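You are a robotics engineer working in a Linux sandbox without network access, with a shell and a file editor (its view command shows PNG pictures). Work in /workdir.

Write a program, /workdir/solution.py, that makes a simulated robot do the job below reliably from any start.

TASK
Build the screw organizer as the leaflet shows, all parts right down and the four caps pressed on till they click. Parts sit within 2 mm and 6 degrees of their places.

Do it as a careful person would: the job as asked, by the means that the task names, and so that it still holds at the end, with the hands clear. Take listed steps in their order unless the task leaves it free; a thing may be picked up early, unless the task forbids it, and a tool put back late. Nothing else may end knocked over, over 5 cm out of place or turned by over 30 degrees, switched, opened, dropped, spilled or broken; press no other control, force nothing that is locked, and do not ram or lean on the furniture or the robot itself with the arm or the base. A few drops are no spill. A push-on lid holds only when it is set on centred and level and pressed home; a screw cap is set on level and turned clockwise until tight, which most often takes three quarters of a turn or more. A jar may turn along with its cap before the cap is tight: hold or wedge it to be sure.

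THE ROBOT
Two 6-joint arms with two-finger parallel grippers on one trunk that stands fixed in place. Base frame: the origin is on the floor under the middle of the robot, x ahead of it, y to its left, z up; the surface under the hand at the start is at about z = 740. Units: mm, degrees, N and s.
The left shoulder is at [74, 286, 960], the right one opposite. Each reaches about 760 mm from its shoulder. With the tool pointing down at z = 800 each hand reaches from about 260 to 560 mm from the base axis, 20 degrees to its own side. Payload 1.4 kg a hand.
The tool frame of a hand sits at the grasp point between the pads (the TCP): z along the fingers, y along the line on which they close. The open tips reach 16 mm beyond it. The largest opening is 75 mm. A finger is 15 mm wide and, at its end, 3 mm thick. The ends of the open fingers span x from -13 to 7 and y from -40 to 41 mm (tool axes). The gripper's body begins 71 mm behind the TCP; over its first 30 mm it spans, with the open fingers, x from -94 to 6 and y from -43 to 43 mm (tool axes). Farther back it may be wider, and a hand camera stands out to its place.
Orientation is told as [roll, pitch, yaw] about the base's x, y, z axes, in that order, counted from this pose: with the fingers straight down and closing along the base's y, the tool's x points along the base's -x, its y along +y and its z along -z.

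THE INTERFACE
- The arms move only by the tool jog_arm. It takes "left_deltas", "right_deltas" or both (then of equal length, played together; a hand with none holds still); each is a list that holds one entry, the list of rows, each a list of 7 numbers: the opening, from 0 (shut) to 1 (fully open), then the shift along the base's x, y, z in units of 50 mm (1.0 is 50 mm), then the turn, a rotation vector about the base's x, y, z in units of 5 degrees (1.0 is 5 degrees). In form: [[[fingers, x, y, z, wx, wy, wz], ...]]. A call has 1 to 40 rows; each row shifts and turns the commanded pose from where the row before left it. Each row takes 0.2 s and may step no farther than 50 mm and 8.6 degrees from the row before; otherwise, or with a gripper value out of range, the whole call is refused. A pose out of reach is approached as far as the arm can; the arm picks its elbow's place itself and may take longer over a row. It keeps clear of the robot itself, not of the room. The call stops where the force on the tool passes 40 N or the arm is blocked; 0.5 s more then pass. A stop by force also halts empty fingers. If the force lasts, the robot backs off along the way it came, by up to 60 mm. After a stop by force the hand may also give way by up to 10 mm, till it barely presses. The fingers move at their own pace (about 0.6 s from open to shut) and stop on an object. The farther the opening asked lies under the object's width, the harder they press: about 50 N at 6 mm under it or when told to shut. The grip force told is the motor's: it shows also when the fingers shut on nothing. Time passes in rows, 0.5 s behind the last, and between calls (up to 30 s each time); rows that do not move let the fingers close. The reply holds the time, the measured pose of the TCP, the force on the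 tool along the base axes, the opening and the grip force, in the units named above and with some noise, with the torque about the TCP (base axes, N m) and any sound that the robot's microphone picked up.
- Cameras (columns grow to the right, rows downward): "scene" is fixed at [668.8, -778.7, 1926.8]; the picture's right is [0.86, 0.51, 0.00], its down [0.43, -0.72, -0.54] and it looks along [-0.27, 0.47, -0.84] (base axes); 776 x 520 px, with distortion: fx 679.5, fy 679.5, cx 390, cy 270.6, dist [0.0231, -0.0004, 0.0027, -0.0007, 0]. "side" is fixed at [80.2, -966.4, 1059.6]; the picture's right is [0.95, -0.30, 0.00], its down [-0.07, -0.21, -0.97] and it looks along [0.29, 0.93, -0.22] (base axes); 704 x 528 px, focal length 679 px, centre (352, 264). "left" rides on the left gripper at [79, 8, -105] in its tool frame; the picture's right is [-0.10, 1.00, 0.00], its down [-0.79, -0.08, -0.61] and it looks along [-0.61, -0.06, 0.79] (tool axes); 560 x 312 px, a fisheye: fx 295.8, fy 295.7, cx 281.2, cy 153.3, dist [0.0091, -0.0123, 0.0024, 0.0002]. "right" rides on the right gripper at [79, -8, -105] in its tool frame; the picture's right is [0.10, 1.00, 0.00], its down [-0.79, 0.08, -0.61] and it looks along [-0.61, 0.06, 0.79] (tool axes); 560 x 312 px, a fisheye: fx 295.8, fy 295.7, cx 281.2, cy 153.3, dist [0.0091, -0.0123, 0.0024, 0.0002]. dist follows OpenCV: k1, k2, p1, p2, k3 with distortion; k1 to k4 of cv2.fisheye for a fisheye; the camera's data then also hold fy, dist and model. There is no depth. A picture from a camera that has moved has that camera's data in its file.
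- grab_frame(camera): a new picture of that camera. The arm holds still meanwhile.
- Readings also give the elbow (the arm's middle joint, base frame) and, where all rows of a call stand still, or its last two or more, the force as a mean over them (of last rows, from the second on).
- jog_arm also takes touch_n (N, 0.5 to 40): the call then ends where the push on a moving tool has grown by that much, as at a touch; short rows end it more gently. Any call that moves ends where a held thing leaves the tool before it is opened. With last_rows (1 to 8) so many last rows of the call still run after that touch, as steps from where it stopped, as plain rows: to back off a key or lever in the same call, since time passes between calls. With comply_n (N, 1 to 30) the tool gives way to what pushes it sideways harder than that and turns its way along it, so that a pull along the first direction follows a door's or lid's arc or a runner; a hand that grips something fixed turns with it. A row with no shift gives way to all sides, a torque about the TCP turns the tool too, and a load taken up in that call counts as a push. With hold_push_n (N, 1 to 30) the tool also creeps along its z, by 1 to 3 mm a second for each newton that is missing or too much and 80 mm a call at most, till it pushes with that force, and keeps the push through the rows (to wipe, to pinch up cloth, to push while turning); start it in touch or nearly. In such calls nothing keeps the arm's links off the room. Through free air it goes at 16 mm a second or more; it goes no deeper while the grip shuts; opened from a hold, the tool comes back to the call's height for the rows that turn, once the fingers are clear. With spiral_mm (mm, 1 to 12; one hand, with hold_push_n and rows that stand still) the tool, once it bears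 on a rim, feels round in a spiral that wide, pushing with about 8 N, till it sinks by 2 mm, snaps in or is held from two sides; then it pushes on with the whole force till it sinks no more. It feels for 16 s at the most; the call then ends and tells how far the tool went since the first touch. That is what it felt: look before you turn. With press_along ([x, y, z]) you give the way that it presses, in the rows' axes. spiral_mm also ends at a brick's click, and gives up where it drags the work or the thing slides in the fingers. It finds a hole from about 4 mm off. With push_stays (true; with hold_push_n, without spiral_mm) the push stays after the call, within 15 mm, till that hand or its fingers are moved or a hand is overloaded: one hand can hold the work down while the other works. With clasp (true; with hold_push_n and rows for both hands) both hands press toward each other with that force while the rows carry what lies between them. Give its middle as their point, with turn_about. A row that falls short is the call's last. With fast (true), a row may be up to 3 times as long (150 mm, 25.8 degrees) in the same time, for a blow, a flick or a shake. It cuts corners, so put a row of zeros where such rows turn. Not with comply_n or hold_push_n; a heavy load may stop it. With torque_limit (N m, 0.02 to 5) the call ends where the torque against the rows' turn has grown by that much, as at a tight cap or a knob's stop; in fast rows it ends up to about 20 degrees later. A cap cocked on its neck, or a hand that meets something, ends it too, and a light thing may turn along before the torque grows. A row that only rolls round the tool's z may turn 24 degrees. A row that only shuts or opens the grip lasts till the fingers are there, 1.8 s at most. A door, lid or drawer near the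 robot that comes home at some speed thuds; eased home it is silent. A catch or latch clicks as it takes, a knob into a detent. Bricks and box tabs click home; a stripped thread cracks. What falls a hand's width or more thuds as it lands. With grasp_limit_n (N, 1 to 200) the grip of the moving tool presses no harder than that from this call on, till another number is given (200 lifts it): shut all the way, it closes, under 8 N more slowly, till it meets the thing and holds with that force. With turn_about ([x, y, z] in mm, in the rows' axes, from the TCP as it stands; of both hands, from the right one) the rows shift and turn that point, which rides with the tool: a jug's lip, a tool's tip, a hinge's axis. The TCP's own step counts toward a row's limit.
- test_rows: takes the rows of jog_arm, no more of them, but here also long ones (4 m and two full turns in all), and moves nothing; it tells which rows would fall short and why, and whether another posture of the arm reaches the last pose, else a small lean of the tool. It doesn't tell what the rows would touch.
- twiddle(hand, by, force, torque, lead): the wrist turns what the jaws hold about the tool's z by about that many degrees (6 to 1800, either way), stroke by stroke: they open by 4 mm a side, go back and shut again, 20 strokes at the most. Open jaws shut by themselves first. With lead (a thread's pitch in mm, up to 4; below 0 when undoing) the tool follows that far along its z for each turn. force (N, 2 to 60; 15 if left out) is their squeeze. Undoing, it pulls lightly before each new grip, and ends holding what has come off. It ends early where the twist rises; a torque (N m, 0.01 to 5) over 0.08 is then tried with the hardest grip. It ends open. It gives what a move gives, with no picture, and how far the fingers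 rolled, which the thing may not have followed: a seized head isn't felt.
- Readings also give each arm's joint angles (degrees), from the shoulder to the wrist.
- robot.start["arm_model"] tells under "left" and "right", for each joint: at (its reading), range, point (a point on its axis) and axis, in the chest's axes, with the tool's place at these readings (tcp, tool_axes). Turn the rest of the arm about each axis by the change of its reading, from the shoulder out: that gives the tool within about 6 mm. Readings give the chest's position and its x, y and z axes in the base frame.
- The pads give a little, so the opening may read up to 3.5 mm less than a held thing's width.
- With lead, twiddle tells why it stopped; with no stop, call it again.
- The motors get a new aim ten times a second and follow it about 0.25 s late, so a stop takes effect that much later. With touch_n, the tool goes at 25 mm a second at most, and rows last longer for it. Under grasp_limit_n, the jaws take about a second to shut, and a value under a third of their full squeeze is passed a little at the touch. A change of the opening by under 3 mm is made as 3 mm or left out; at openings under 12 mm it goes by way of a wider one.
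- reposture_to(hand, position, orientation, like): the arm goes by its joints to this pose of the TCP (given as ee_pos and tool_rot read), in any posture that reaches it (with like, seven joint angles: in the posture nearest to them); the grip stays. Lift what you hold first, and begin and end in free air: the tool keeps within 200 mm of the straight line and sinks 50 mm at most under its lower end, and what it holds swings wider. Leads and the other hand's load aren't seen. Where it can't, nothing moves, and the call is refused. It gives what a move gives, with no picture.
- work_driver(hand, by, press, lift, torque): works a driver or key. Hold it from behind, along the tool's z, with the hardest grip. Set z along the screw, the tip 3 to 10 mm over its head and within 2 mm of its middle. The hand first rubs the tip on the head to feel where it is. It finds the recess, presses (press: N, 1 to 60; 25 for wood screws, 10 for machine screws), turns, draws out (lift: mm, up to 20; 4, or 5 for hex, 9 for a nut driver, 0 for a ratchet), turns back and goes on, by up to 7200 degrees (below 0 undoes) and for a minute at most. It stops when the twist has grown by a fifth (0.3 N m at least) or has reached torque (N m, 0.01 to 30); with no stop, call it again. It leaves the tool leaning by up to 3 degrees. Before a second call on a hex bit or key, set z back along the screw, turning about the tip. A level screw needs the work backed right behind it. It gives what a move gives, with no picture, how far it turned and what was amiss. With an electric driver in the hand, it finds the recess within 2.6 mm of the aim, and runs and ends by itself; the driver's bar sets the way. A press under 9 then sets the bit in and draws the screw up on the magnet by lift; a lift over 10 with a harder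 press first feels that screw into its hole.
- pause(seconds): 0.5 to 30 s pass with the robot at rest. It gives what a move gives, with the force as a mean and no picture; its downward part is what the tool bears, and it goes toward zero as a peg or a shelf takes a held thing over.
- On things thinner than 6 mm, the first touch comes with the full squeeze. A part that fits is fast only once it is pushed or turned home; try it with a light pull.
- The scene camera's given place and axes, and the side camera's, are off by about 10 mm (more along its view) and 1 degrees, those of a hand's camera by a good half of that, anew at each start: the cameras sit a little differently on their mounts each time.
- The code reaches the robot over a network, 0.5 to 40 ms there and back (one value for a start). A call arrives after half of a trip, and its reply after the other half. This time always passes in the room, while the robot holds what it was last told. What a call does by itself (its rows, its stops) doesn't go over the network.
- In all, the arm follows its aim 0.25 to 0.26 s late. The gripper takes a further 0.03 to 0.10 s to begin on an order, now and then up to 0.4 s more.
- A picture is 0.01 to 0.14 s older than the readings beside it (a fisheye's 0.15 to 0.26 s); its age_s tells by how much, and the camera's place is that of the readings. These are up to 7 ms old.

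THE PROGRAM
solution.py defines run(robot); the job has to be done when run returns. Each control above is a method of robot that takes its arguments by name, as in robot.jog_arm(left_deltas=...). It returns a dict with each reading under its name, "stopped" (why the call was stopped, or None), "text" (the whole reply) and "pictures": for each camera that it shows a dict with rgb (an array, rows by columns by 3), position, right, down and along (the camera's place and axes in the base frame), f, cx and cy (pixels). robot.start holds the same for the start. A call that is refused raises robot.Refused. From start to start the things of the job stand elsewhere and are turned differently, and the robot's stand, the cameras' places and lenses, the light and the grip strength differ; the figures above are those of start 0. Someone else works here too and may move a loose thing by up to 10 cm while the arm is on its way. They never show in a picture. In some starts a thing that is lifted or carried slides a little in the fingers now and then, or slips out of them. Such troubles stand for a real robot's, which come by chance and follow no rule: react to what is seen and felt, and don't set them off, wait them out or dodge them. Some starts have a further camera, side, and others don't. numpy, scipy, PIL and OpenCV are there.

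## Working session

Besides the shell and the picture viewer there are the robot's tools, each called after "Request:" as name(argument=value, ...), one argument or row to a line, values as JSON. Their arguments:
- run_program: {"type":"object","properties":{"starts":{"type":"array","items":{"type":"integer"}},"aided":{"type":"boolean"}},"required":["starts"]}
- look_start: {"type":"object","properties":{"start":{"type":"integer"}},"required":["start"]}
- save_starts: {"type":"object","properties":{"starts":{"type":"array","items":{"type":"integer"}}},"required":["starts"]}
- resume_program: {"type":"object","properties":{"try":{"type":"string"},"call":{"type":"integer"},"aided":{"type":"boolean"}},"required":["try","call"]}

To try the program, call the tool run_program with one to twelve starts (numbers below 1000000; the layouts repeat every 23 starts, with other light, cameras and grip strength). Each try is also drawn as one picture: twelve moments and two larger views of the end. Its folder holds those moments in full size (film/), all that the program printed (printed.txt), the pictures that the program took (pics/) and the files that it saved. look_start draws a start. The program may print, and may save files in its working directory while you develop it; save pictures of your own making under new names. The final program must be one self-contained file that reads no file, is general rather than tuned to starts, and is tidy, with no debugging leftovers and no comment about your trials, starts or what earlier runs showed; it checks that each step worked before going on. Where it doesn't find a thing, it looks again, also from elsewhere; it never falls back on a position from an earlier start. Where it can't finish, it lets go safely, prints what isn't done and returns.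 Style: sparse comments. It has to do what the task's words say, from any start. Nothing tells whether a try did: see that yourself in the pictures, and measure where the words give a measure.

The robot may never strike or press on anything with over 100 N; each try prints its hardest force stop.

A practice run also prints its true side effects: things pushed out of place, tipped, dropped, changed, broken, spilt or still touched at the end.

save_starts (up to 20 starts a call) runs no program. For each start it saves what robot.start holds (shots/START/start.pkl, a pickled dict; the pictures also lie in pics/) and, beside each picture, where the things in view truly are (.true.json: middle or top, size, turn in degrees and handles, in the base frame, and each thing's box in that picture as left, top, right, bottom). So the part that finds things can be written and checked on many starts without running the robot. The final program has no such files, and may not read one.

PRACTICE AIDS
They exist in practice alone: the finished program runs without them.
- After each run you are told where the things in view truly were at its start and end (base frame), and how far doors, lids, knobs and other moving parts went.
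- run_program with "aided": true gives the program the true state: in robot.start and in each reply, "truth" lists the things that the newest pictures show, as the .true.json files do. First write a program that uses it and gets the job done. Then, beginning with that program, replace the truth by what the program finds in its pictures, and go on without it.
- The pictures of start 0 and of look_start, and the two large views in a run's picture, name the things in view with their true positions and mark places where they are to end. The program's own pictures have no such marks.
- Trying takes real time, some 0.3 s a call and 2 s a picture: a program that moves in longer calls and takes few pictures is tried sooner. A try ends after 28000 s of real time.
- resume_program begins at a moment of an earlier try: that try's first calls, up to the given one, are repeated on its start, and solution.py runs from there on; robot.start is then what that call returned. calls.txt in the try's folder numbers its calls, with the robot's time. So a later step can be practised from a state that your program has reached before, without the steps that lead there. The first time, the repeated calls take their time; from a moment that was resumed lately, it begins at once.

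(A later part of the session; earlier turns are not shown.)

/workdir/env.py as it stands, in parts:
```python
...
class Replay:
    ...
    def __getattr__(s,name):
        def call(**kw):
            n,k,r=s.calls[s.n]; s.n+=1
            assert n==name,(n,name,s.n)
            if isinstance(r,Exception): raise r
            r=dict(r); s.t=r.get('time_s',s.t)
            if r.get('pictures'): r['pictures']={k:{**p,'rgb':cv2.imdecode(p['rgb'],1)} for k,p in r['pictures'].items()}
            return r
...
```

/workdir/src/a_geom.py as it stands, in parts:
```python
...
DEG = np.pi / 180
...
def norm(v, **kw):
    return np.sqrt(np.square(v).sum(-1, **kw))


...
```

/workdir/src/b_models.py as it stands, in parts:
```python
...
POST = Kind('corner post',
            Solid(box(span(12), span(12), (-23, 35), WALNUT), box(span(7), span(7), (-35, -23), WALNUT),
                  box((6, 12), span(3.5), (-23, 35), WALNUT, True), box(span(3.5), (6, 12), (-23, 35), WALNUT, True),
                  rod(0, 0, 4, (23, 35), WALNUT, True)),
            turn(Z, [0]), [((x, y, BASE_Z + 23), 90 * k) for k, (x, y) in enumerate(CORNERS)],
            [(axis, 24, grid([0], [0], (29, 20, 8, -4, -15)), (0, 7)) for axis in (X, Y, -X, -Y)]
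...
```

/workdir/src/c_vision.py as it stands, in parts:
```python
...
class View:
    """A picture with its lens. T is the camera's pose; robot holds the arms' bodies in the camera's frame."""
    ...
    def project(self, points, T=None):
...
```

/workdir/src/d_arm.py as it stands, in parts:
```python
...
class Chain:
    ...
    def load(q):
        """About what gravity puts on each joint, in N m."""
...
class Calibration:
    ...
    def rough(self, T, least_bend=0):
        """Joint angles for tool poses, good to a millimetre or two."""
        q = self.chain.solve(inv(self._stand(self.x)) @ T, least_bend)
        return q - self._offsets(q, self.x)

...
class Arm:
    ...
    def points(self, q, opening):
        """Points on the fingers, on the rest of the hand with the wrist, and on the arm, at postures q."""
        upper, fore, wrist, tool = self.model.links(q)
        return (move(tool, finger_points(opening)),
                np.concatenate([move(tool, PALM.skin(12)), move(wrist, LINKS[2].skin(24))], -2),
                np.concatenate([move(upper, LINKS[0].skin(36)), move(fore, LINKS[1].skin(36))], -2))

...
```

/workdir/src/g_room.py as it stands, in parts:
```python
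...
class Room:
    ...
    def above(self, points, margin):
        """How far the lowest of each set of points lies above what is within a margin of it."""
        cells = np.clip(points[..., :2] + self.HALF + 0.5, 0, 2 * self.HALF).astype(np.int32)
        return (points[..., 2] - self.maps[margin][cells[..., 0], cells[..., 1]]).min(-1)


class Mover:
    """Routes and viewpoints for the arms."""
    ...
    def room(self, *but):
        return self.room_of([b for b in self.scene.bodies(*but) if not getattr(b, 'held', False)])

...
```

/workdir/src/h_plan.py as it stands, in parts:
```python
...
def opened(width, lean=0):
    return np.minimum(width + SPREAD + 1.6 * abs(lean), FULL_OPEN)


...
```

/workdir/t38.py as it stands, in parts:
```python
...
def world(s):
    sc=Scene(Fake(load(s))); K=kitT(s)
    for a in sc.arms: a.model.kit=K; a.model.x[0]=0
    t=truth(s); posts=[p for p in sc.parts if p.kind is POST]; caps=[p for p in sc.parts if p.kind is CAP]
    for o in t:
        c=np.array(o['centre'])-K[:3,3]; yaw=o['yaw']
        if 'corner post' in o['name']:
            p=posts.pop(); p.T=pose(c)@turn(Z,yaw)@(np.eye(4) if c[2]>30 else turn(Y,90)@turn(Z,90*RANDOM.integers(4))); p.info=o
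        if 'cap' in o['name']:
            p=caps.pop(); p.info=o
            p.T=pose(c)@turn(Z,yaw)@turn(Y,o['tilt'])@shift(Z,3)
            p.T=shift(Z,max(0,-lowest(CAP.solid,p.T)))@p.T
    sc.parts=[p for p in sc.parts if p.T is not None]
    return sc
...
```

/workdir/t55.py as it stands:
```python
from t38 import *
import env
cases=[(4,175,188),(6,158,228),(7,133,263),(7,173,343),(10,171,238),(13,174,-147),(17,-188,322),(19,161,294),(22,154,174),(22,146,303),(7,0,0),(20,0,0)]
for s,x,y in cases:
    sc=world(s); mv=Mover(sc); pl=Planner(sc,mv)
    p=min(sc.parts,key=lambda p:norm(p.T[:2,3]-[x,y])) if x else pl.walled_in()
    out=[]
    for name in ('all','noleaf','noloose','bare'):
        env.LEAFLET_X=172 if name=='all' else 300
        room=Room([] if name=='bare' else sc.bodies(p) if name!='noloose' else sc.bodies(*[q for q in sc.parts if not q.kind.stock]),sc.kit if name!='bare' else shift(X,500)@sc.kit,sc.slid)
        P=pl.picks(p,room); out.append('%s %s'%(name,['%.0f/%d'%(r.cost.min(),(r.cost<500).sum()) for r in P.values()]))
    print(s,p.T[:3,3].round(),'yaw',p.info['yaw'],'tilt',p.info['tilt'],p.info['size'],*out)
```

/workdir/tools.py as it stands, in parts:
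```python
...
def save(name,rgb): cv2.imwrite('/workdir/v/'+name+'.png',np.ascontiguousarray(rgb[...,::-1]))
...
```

View /workdir/v/a.png

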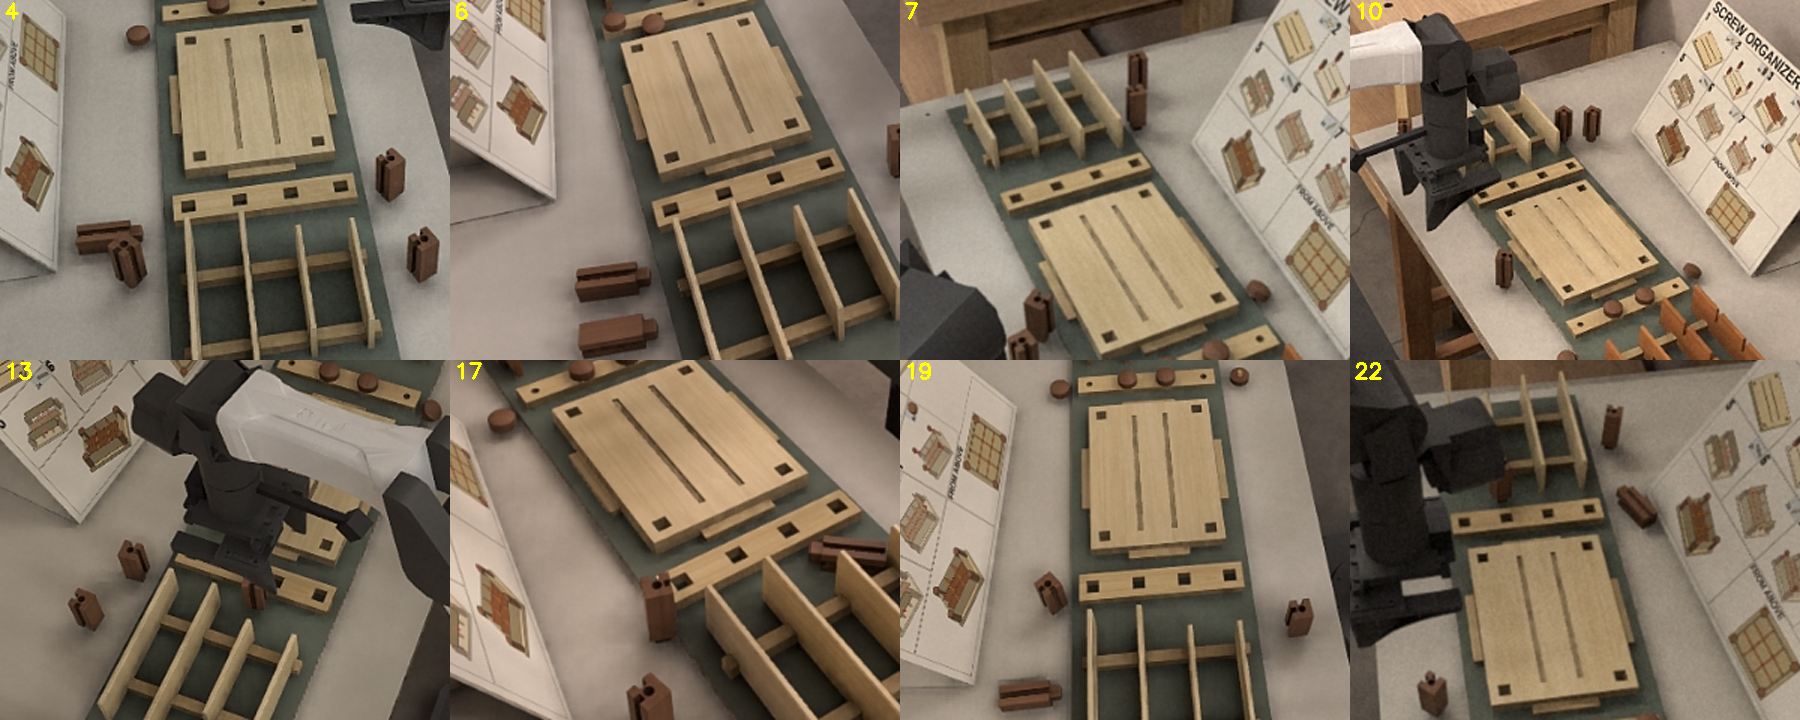

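```bash
cd /workdir && sed -i 's/else turn(Y,90)@turn(Z,90\*RANDOM.integers(4)))/else turn(X,90*(1 if c[1]%2<1 else -1))@turn(Z,90*RANDOM.integers(4)))/' t38.py && python t55.py | cut -c1-230 && cat > t56.py <<'EOF'
from t38 import *
sc=world(7); mv=Mover(sc); a=sc.arms[0]; print(a.chain.low/DEG,a.chain.high/DEG,a.chain.root)
for x,y in ((133,263),(173,343)):
    p=min(sc.parts,key=lambda p:norm(p.T[:2,3]-[x,y])); G,w,weak=POST.grasps; tools=p.T@G; q=a.model.rough(tools); room=mv.room(p)
    ok=(abs(tools[:,2,1])<.4)&(a.chain.room(q)>-6)
    f,h,l=a.points(q[ok],opened(w[ok]))
    for row in list(zip(tools[ok],q[ok],a.chain.room(q[ok]),room.above(f,2),room.above(h,5),weak[ok]))[:40]:
        if row[0][2,3]>55: print(row[0][:3,3].round(),row[0][:3,2],(row[1]/DEG).round(),np.array(row[2:]))
    print()
EOF
python t56.py | head -50
```

```text
4 [175. 188.  12.] yaw 93.0 tilt 90 [24.0, 24.0, 70.0] all ['3/1', '1000/0'] noleaf ['3/1', '1000/0'] noloose ['3/7', '1000/0'] bare ['2/17', '1000/0']
6 [158. 228.  12.] yaw 92.0 tilt 90 [24.0, 24.0, 70.0] all ['2/3', '1000/0'] noleaf ['2/6', '1000/0'] noloose ['2/6', '1000/0'] bare ['2/27', '1000/0']
7 [133. 263.  35.] yaw 84.0 tilt 0 [24.0, 24.0, 70.0] all ['1000/0', '1000/0'] noleaf ['1000/0', '1000/0'] noloose ['1000/0', '1000/0'] bare ['3/1', '3/2']
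7 [173. 343.  35.] yaw 177.0 tilt 0 [24.0, 24.0, 70.0] all ['1000/0', '1000/0'] noleaf ['1000/0', '1000/0'] noloose ['1000/0', '1000/0'] bare ['2/4', '1000/0']
10 [171. 238.  35.] yaw -154.0 tilt 0 [24.0, 24.0, 70.0] all ['1000/0', '1000/0'] noleaf ['1000/0', '1000/0'] noloose ['1000/0', '1000/0'] bare ['1000/0', '2/4']
13 [ 174. -147.    8.] yaw 169.0 tilt 180 [30.0, 30.0, 22.0] all ['1000/0', '1000/0'] noleaf ['1000/0', '1/14'] noloose ['1000/0', '1/14'] bare ['1000/0', '1/20']
17 [-188.  322.   12.] yaw -93.0 tilt 90 [24.0, 24.0, 70.0] all ['1000/0', '1000/0'] noleaf ['1000/0', '1000/0'] noloose ['1000/0', '1000/0'] bare ['1/64', '1/5']
19 [161. 294.  12.] yaw -93.0 tilt 90 [24.0, 24.0, 70.0] all ['3/3', '1000/0'] noleaf ['3/3', '1000/0'] noloose ['3/3', '1000/0'] bare ['2/22', '1000/0']
22 [154. 174.  12.] yaw 72.0 tilt 90 [24.0, 24.0, 70.0] all ['1000/0', '1000/0'] noleaf ['1000/0', '1000/0'] noloose ['1000/0', '1000/0'] bare ['3/4', '1000/0']
22 [146. 303.  35.] yaw 69.0 tilt 0 [24.0, 24.0, 70.0] all ['2/2', '1000/0'] noleaf ['2/2', '1000/0'] noloose ['2/2', '1000/0'] bare ['1/32', '1000/0']
7 [ 123. -101.   13.] yaw 174.0 tilt 34 [30.0, 30.0, 22.0] all ['1000/0', '3/6'] noleaf ['1000/0', '3/6'] noloose ['1000/0', '3/6'] bare ['1000/0', '1/28']
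20 [138. -81.  13.] yaw 27.0 tilt 34 [30.0, 30.0, 22.0] all ['1000/0', '2/8'] noleaf ['1000/0', '2/8'] noloose ['1000/0', '1/12'] bare ['1000/0', '1/20']
[-173.  -88.    2.  -88.  -84. -118.] [148. 118. 175.  88.  84. 118.] [ 59.9 300.1 959.9]
[133. 263.  64.] [ 0.7  -0.07  0.71] [-27. 122.  14. -94. -15.  15.] [  -5.92  -29.13 -172.38    0.12]
[133. 263.  64.] [ 0.79 -0.08  0.61] [-28. 121.  14. -85. -17.  14.] [  -5.08  -46.52 -160.52    0.12]
[127. 264.  60.] [ 0.79 -0.08  0.61] [-28. 119.  19. -88. -17.  14.] [  -2.6   -51.62 -159.7     0.12]
[133. 263.  64.] [ 0.86 -0.09  0.5 ] [-28. 101.  49. -93. -19.  11.] [  -5.05  -40.97 -151.98    0.12]
[133. 263.  64.] [ 0.92 -0.1   0.38] [-28.  92.  63. -90. -20.   9.] [  -1.58  -33.92 -121.39    0.12]
[127. 264.  61.] [ 0.92 -0.1   0.38] [-28.  91.  65. -91. -21.   9.] [  -3.35  -32.39 -134.53    0.14]
[133. 263.  64.] [ 0.96 -0.1   0.26] [-28.  84.  71. -83. -21.   6.] [   5.17  -24.9  -127.93    0.12]
[126. 264.  62.] [ 0.96 -0.1   0.26] [-28.  84.  74. -85. -22.   6.] [   3.44  -25.29 -131.47    0.15]
[133. 263.  64.] [ 0.99 -0.1   0.13] [-28.  78.  77. -74. -22.   3.] [  14.22  -16.88 -121.53    0.12]
[126. 264.  63.] [ 0.99 -0.1   0.13] [-28.  77.  79. -75. -22.   3.] [  12.58  -16.95 -122.45    0.15]
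[133. 263.  64.] [ 0.99 -0.1   0.  ] [-28.  72.  80. -63. -22.   0.] [  25.14  -10.03 -102.45    0.13]
[126. 264.  64.] [ 0.99 -0.1   0.  ] [-28.  71.  82. -64. -22.   0.] [ 23.61 -10.03 -94.22   0.14]
[133. 263.  64.] [ 0.99 -0.1  -0.13] [-28.  68.  80. -50. -21.  -3.] [ 27.87  -5.2  -79.47   0.12]
[126. 264.  65.] [ 0.99 -0.1  -0.13] [-28.  67.  82. -52. -22.  -3.] [ 29.18  -4.83 -76.68   0.17]
[133. 263.  64.] [ 0.96 -0.1  -0.26] [-27.  65.  77. -37. -20.  -6.] [ 26.47  -0.32 -29.7    0.12]
[126. 264.  66.] [ 0.96 -0.1  -0.26] [-27.  64.  79. -38. -21.  -6.] [ 27.82   0.43 -61.7    0.17]
[133. 263.  64.] [ 0.92 -0.1  -0.38] [-27.  64.  71. -22. -19.  -8.] [ 23.65   5.9  -44.02   0.12]
[127. 264.  67.] [ 0.92 -0.1  -0.38] [-27.  62.  74. -23. -19.  -8.] [ 25.04   5.63 -51.18   0.17]
[133. 263.  64.] [ 0.86 -0.09 -0.5 ] [-26.  65.  62.  -7. -17. -10.] [ 19.17  11.06 -33.94   0.12]
[127. 264.  68.] [ 0.86 -0.09 -0.5 ] [-26.  63.  65.  -8. -18. -11.] [ 20.65  12.77 -30.44   0.17]
[133. 263.  64.] [ 0.79 -0.08 -0.61] [-26.  69.  48.  11. -16. -12.] [ 12.2   19.16 -13.49   0.11]
[127. 264.  68.] [ 0.79 -0.08 -0.61] [-26.  67.  52.   9. -16. -12.] [13.96 18.08 -9.24  0.18]
[133. 263.  64.] [ 0.7  -0.07 -0.71] [-25.  84.  14.  38. -13. -14.] [-5.09 24.1   6.28  0.11]
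[128. 264.  69.] [ 0.7  -0.07 -0.71] [-25.  78.  24.  33. -13. -14.] [-0.08 25.57 11.13  0.18]
[133. 263.  64.] [ 0.61 -0.06 -0.79] [-24.  83.  14.  47. -11. -15.] [-5.08  1.58 17.33  0.12]
[129. 263.  70.] [ 0.61 -0.06 -0.79] [-25.  82.  14.  47. -11. -15.] [-5.08  7.22 22.97  0.19]
[133. 263.  64.] [ 0.5  -0.05 -0.87] [-24.  82.  14.  55.  -9. -16.] [ -5.08 -26.6   41.68   0.12]
[130. 263.  70.] [ 0.5  -0.05 -0.87] [-24.  81.  14.  55.  -9. -16.] [ -5.08 -20.85  47.43   0.2 ]
[133. 263.  64.] [ 0.38 -0.04 -0.92] [-23.  81.  14.  62.  -7. -16.] [-5.08 -0.25 41.72  0.12]
[130. 263.  70.] [ 0.38 -0.04 -0.92] [-23.  81.  14.  63.  -7. -16.] [-5.08  2.16 47.43  0.2 ]
[133. 263.  64.] [ 0.26 -0.03 -0.97] [-23.  81.  14.  70.  -4. -16.] [ -5.08 -34.64  46.82   0.12]
[131. 263.  71.] [ 0.26 -0.03 -0.97] [-23.  81.  14.  70.  -4. -16.] [ -5.08 -29.07  52.4    0.2 ]
[133. 263.  64.] [ 0.13 -0.01 -0.99] [-22.  82.  14.  76.  -2. -16.] [-5.07 -3.22 40.5   0.12]
[132. 263.  71.] [ 0.13 -0.01 -0.99] [-22.  81.  14.  77.  -2. -16.] [-5.07  2.63 45.86  0.19]
[133. 263.  64.] [ 0. -0. -1.] [-22.  82.  14.  83.  -0. -16.] [ -5.07 -39.84  40.13   0.13]
[133. 263.  71.] [ 0. -0. -1.] [-22.  82.  14.  84.  -0. -16.] [ -5.07 -34.74  45.23   0.22]
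[133. 263.  64.] [-0.13  0.01 -0.99] [-21.  83.  14.  90.   2. -15.] [ -5.07 -13.53  26.82   0.11]
[134. 263.  71.] [-0.13  0.01 -0.99] [-21.  83.  14.  90.   2. -15.] [-5.07 -8.72 31.62  0.17]

[173. 343.  64.] [ 0.03  0.5  -0.87] [ -19.   82.   14.   92.  -29. -108.] [ -5.07 -39.69  16.67   0.12]
[173. 340.  70.] [ 0.03  0.5  -0.87] [ -19.   82.   14.   93.  -29. -108.] [ -5.07 -35.32  21.04   0.2 ]
[173. 343.  64.] [ 0.02  0.38 -0.92] [ -17.   82.   14.   90.  -22. -105.] [-5.07 16.72 32.35  0.12]
[173. 340.  70.] [ 0.02  0.38 -0.92] [ -17.   81.   14.   90.  -22. -105.] [-5.07 21.46 37.09  0.2 ]
[173. 343.  64.] [ 0.01  0.26 -0.97] [ -15.   81.   14.   87.  -15. -103.] [-5.07 17.16 36.92  0.12]
[173. 341.  71.] [ 0.01  0.26 -0.97] [ -15.   81.   14.   88.  -15. -103.] [-5.07 22.21 41.97  0.2 ]
[173. 343.  64.] [ 0.01  0.13 -0.99] [ -13.   82.   14.   85.   -7. -100.] [-5.07 18.53 40.57  0.12]
[173. 342.  71.] [ 0.01  0.13 -0.99] [ -13.   81.   14.   86.   -7. -100.] [-5.07 23.79 45.85  0.19]
[173. 343.  64.] [ 0.  0. -1.] [-11.  82.  14.  84.  -0. -98.] [-5.07  6.91 43.7   0.13]
[173. 343.  71.] [ 0.  0. -1.] [-11.  81.  14.  84.  -0. -98.] [-5.07 12.29 49.08  0.22]
```

```bash
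cd /workdir && python - <<'EOF'
from env import *
ims=[]
for s in (17,0,9,14):
    st=load(s)
    for name in ('scene','side'):
        if name not in st['pictures']: continue
        v=View(st['pictures'][name]); im=st['pictures'][name]['rgb'][...,:3].copy()
        for x,z,c in ((170,890,(255,0,0)),(170,740,(0,255,0)),(170,850,(0,0,255))):
            u=v.project(np.array([[x,y,z] for y in np.linspace(-400,400,17)])); 
            for p in u: cv2.circle(im,tuple(p.round().astype(int)),1,c,-1)
        im=cv2.resize(im,(776,520)); cv2.putText(im,str(s)+name,(4,18),0,.7,(255,255,0),2); ims.append(im)
print(len(ims)); save('a',np.vstack([np.hstack(ims[:2]),np.hstack(ims[2:4])]))
EOF
```

```text
8
```

View /workdir/v/a.png

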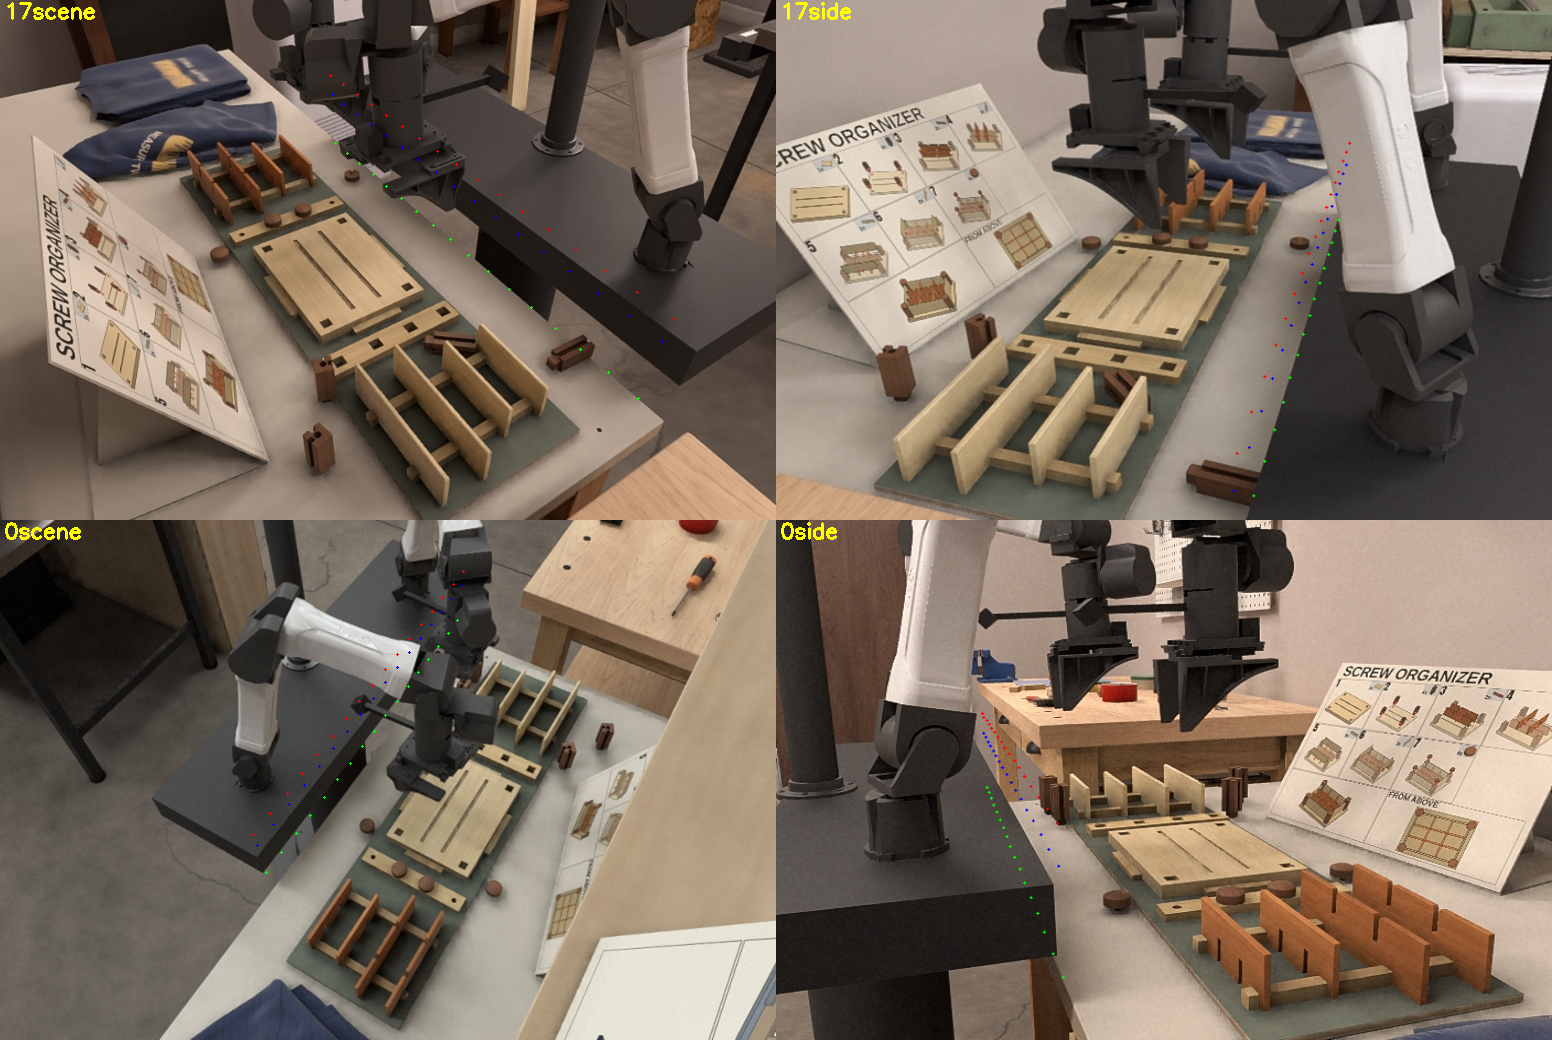

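```bash
cd /workdir; ls; wc -l src/*; cat build.py; cat dev/full.py
```

```text
build.py
crops.py
dev
dev0.py
edit.py
env.py
exp1.py
exp1fits.pkl
fits.pkl
kitpar.py
mounts.pkl
old
par.pkl
pics
rec.py
rp.py
runs
shots
solution.py
src
start0
strip.py
summ.py
t1.py
t10.py
t11.py
t12.py
t13.py
t14.py
t15.py
t16.py
t17.py
t18.py
t2.py
t20.py
t21.py
t22.py
t23.py
t24.py
t25.py
t26.py
t27.py
t28.py
t29.py
t3.py
t30.py
t31.py
t32.py
t33.py
t34.py
t35.py
t36.py
t37.py
t38.py
t39.py
t4.py
t40.py
t41.py
t42.py
t43.py
t44.py
t45.py
t46.py
t47.py
t48.py
t49.py
t5.py
t50.py
t51.py
t52.py
t53.py
t54.py
t55.py
t56.py
t6.py
t7.py
t8.py
t9.py
t_rect.py
tools.py
v
   261 src/a_geom.py
   157 src/b_models.py
   334 src/c_vision.py
   362 src/d_arm.py
   165 src/e_scene.py
   153 src/f_find.py
   182 src/g_room.py
   239 src/h_plan.py
   111 src/j_look.py
   163 src/k_handle.py
   213 src/m_insert.py
   179 src/p_main.py
  2519 total
import sys,glob
src=''.join(open(f).read() for f in sorted(glob.glob('/workdir/src/*.py')))
opts=dict(RESUME=None,STEPS=60,MINUTES=70,PLANS={})
for extra in sys.argv[1:]:
    if ':' in extra:
        k,v=extra.split(':')
        for s in k.split(','): opts['PLANS'][int(s)]=v
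    elif '=' in extra: k,v=extra.split('='); opts[k]=int(v) if v.isdigit() else '/workdir/runs/'+v
    else: src+='\n\n'+open(f'/workdir/dev/{extra}.py').read()
src+='\n'+''.join(f'{k}={v!r}\n' for k,v in opts.items())
open('/workdir/solution.py','w').write(src)
compile(src,'solution.py','exec'); print(len(src.splitlines()),'lines')
import os, traceback
def save_state(b, robot, name):
    sc=b.scene
    def site(s,kind):
        return None if s is None else [k for k,t in enumerate(kind.sites+CAP_HOLDER) if t is s][0]
    st=dict(parts=[(p.T,site(p.site,p.kind),p.held,p.fails,p.certain,p.home,p.clicked) for p in sc.parts],mounts=sc.mounts,slid=sc.slid,start=robot.start,
            job=None if b.part is None else (sc.parts.index(b.part),site(b.site,b.part.kind)),
            arms=[(dict(x=a.model.x,P=a.model.P,kit=a.model.kit),{k:v for k,v in vars(a).items() if k not in('robot','chain','lens','model','part','other')},
                   None if a.part is None else sc.parts.index(a.part)) for a in sc.arms], n=robot.n)
    pickle.dump(st,open(name,'wb'))
def load_state(b, st):
    sc=b.scene; sc.mounts=st['mounts']; sc.slid=st['slid']
    for p,(T,k,p.held,p.fails,p.certain,p.home,p.clicked) in zip(sc.parts,st['parts']):
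        p.T=T; p.site=None if k is None else (p.kind.sites+CAP_HOLDER)[k]
    if st['job']: b.part=sc.parts[st['job'][0]]; b.site=(b.part.kind.sites+CAP_HOLDER)[st['job'][1]]
    for a,(m,d,k) in zip(sc.arms,st['arms']):
        vars(a.model).update(m); vars(a).update(d); a.part=None if k is None else sc.parts[k]
def run(robot):
    robot=Logged(robot); st=None
    if RESUME:
        st=pickle.load(open(RESUME,'rb')); robot.start=st['start']; robot.n=st['n']
    b=Builder(robot); t0=_time.time(); robot.deadline=t0+60*MINUTES
    seq=PLANS.get(int(os.getcwd().split('start')[-1].split('_')[0])) if 'start' in os.getcwd() else globals().get('SEQ')
    if seq:
        full=b.open_sites; seq=[(ORDER['plxwsc'.index(g[0])],[int(c) for c in g[1:]]) for g in seq.split()]
        def staged(kind):
            for k,idx in seq:
                left=[s for s in full(k) if any(s is k.sites[i] for i in idx)]
                if left: return left if k is kind else []
            return []
        b.open_sites=staged
    def mark(word):
        save_state(b,robot,'state%d.pkl'%robot.n)
        note('===',word,sum(p.home for p in b.scene.parts),'call',robot.n,'t',getattr(robot,'t',0),'real %.0f cpu %.0f'%(_time.time()-t0,_time.process_time()))
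    step=b.step
    def logged_step():
        mark('step'); return step()
    b.step=logged_step
    try:
        if st: load_state(b,st)
        b.build(); b.withdraw()
    except TimeUp: note('time is up')
    except Exception: note(traceback.format_exc()); print(traceback.format_exc()[-300:])
    finally:
        mark('end'); print('home',sum(p.home for p in b.scene.parts)); robot.dump()
```

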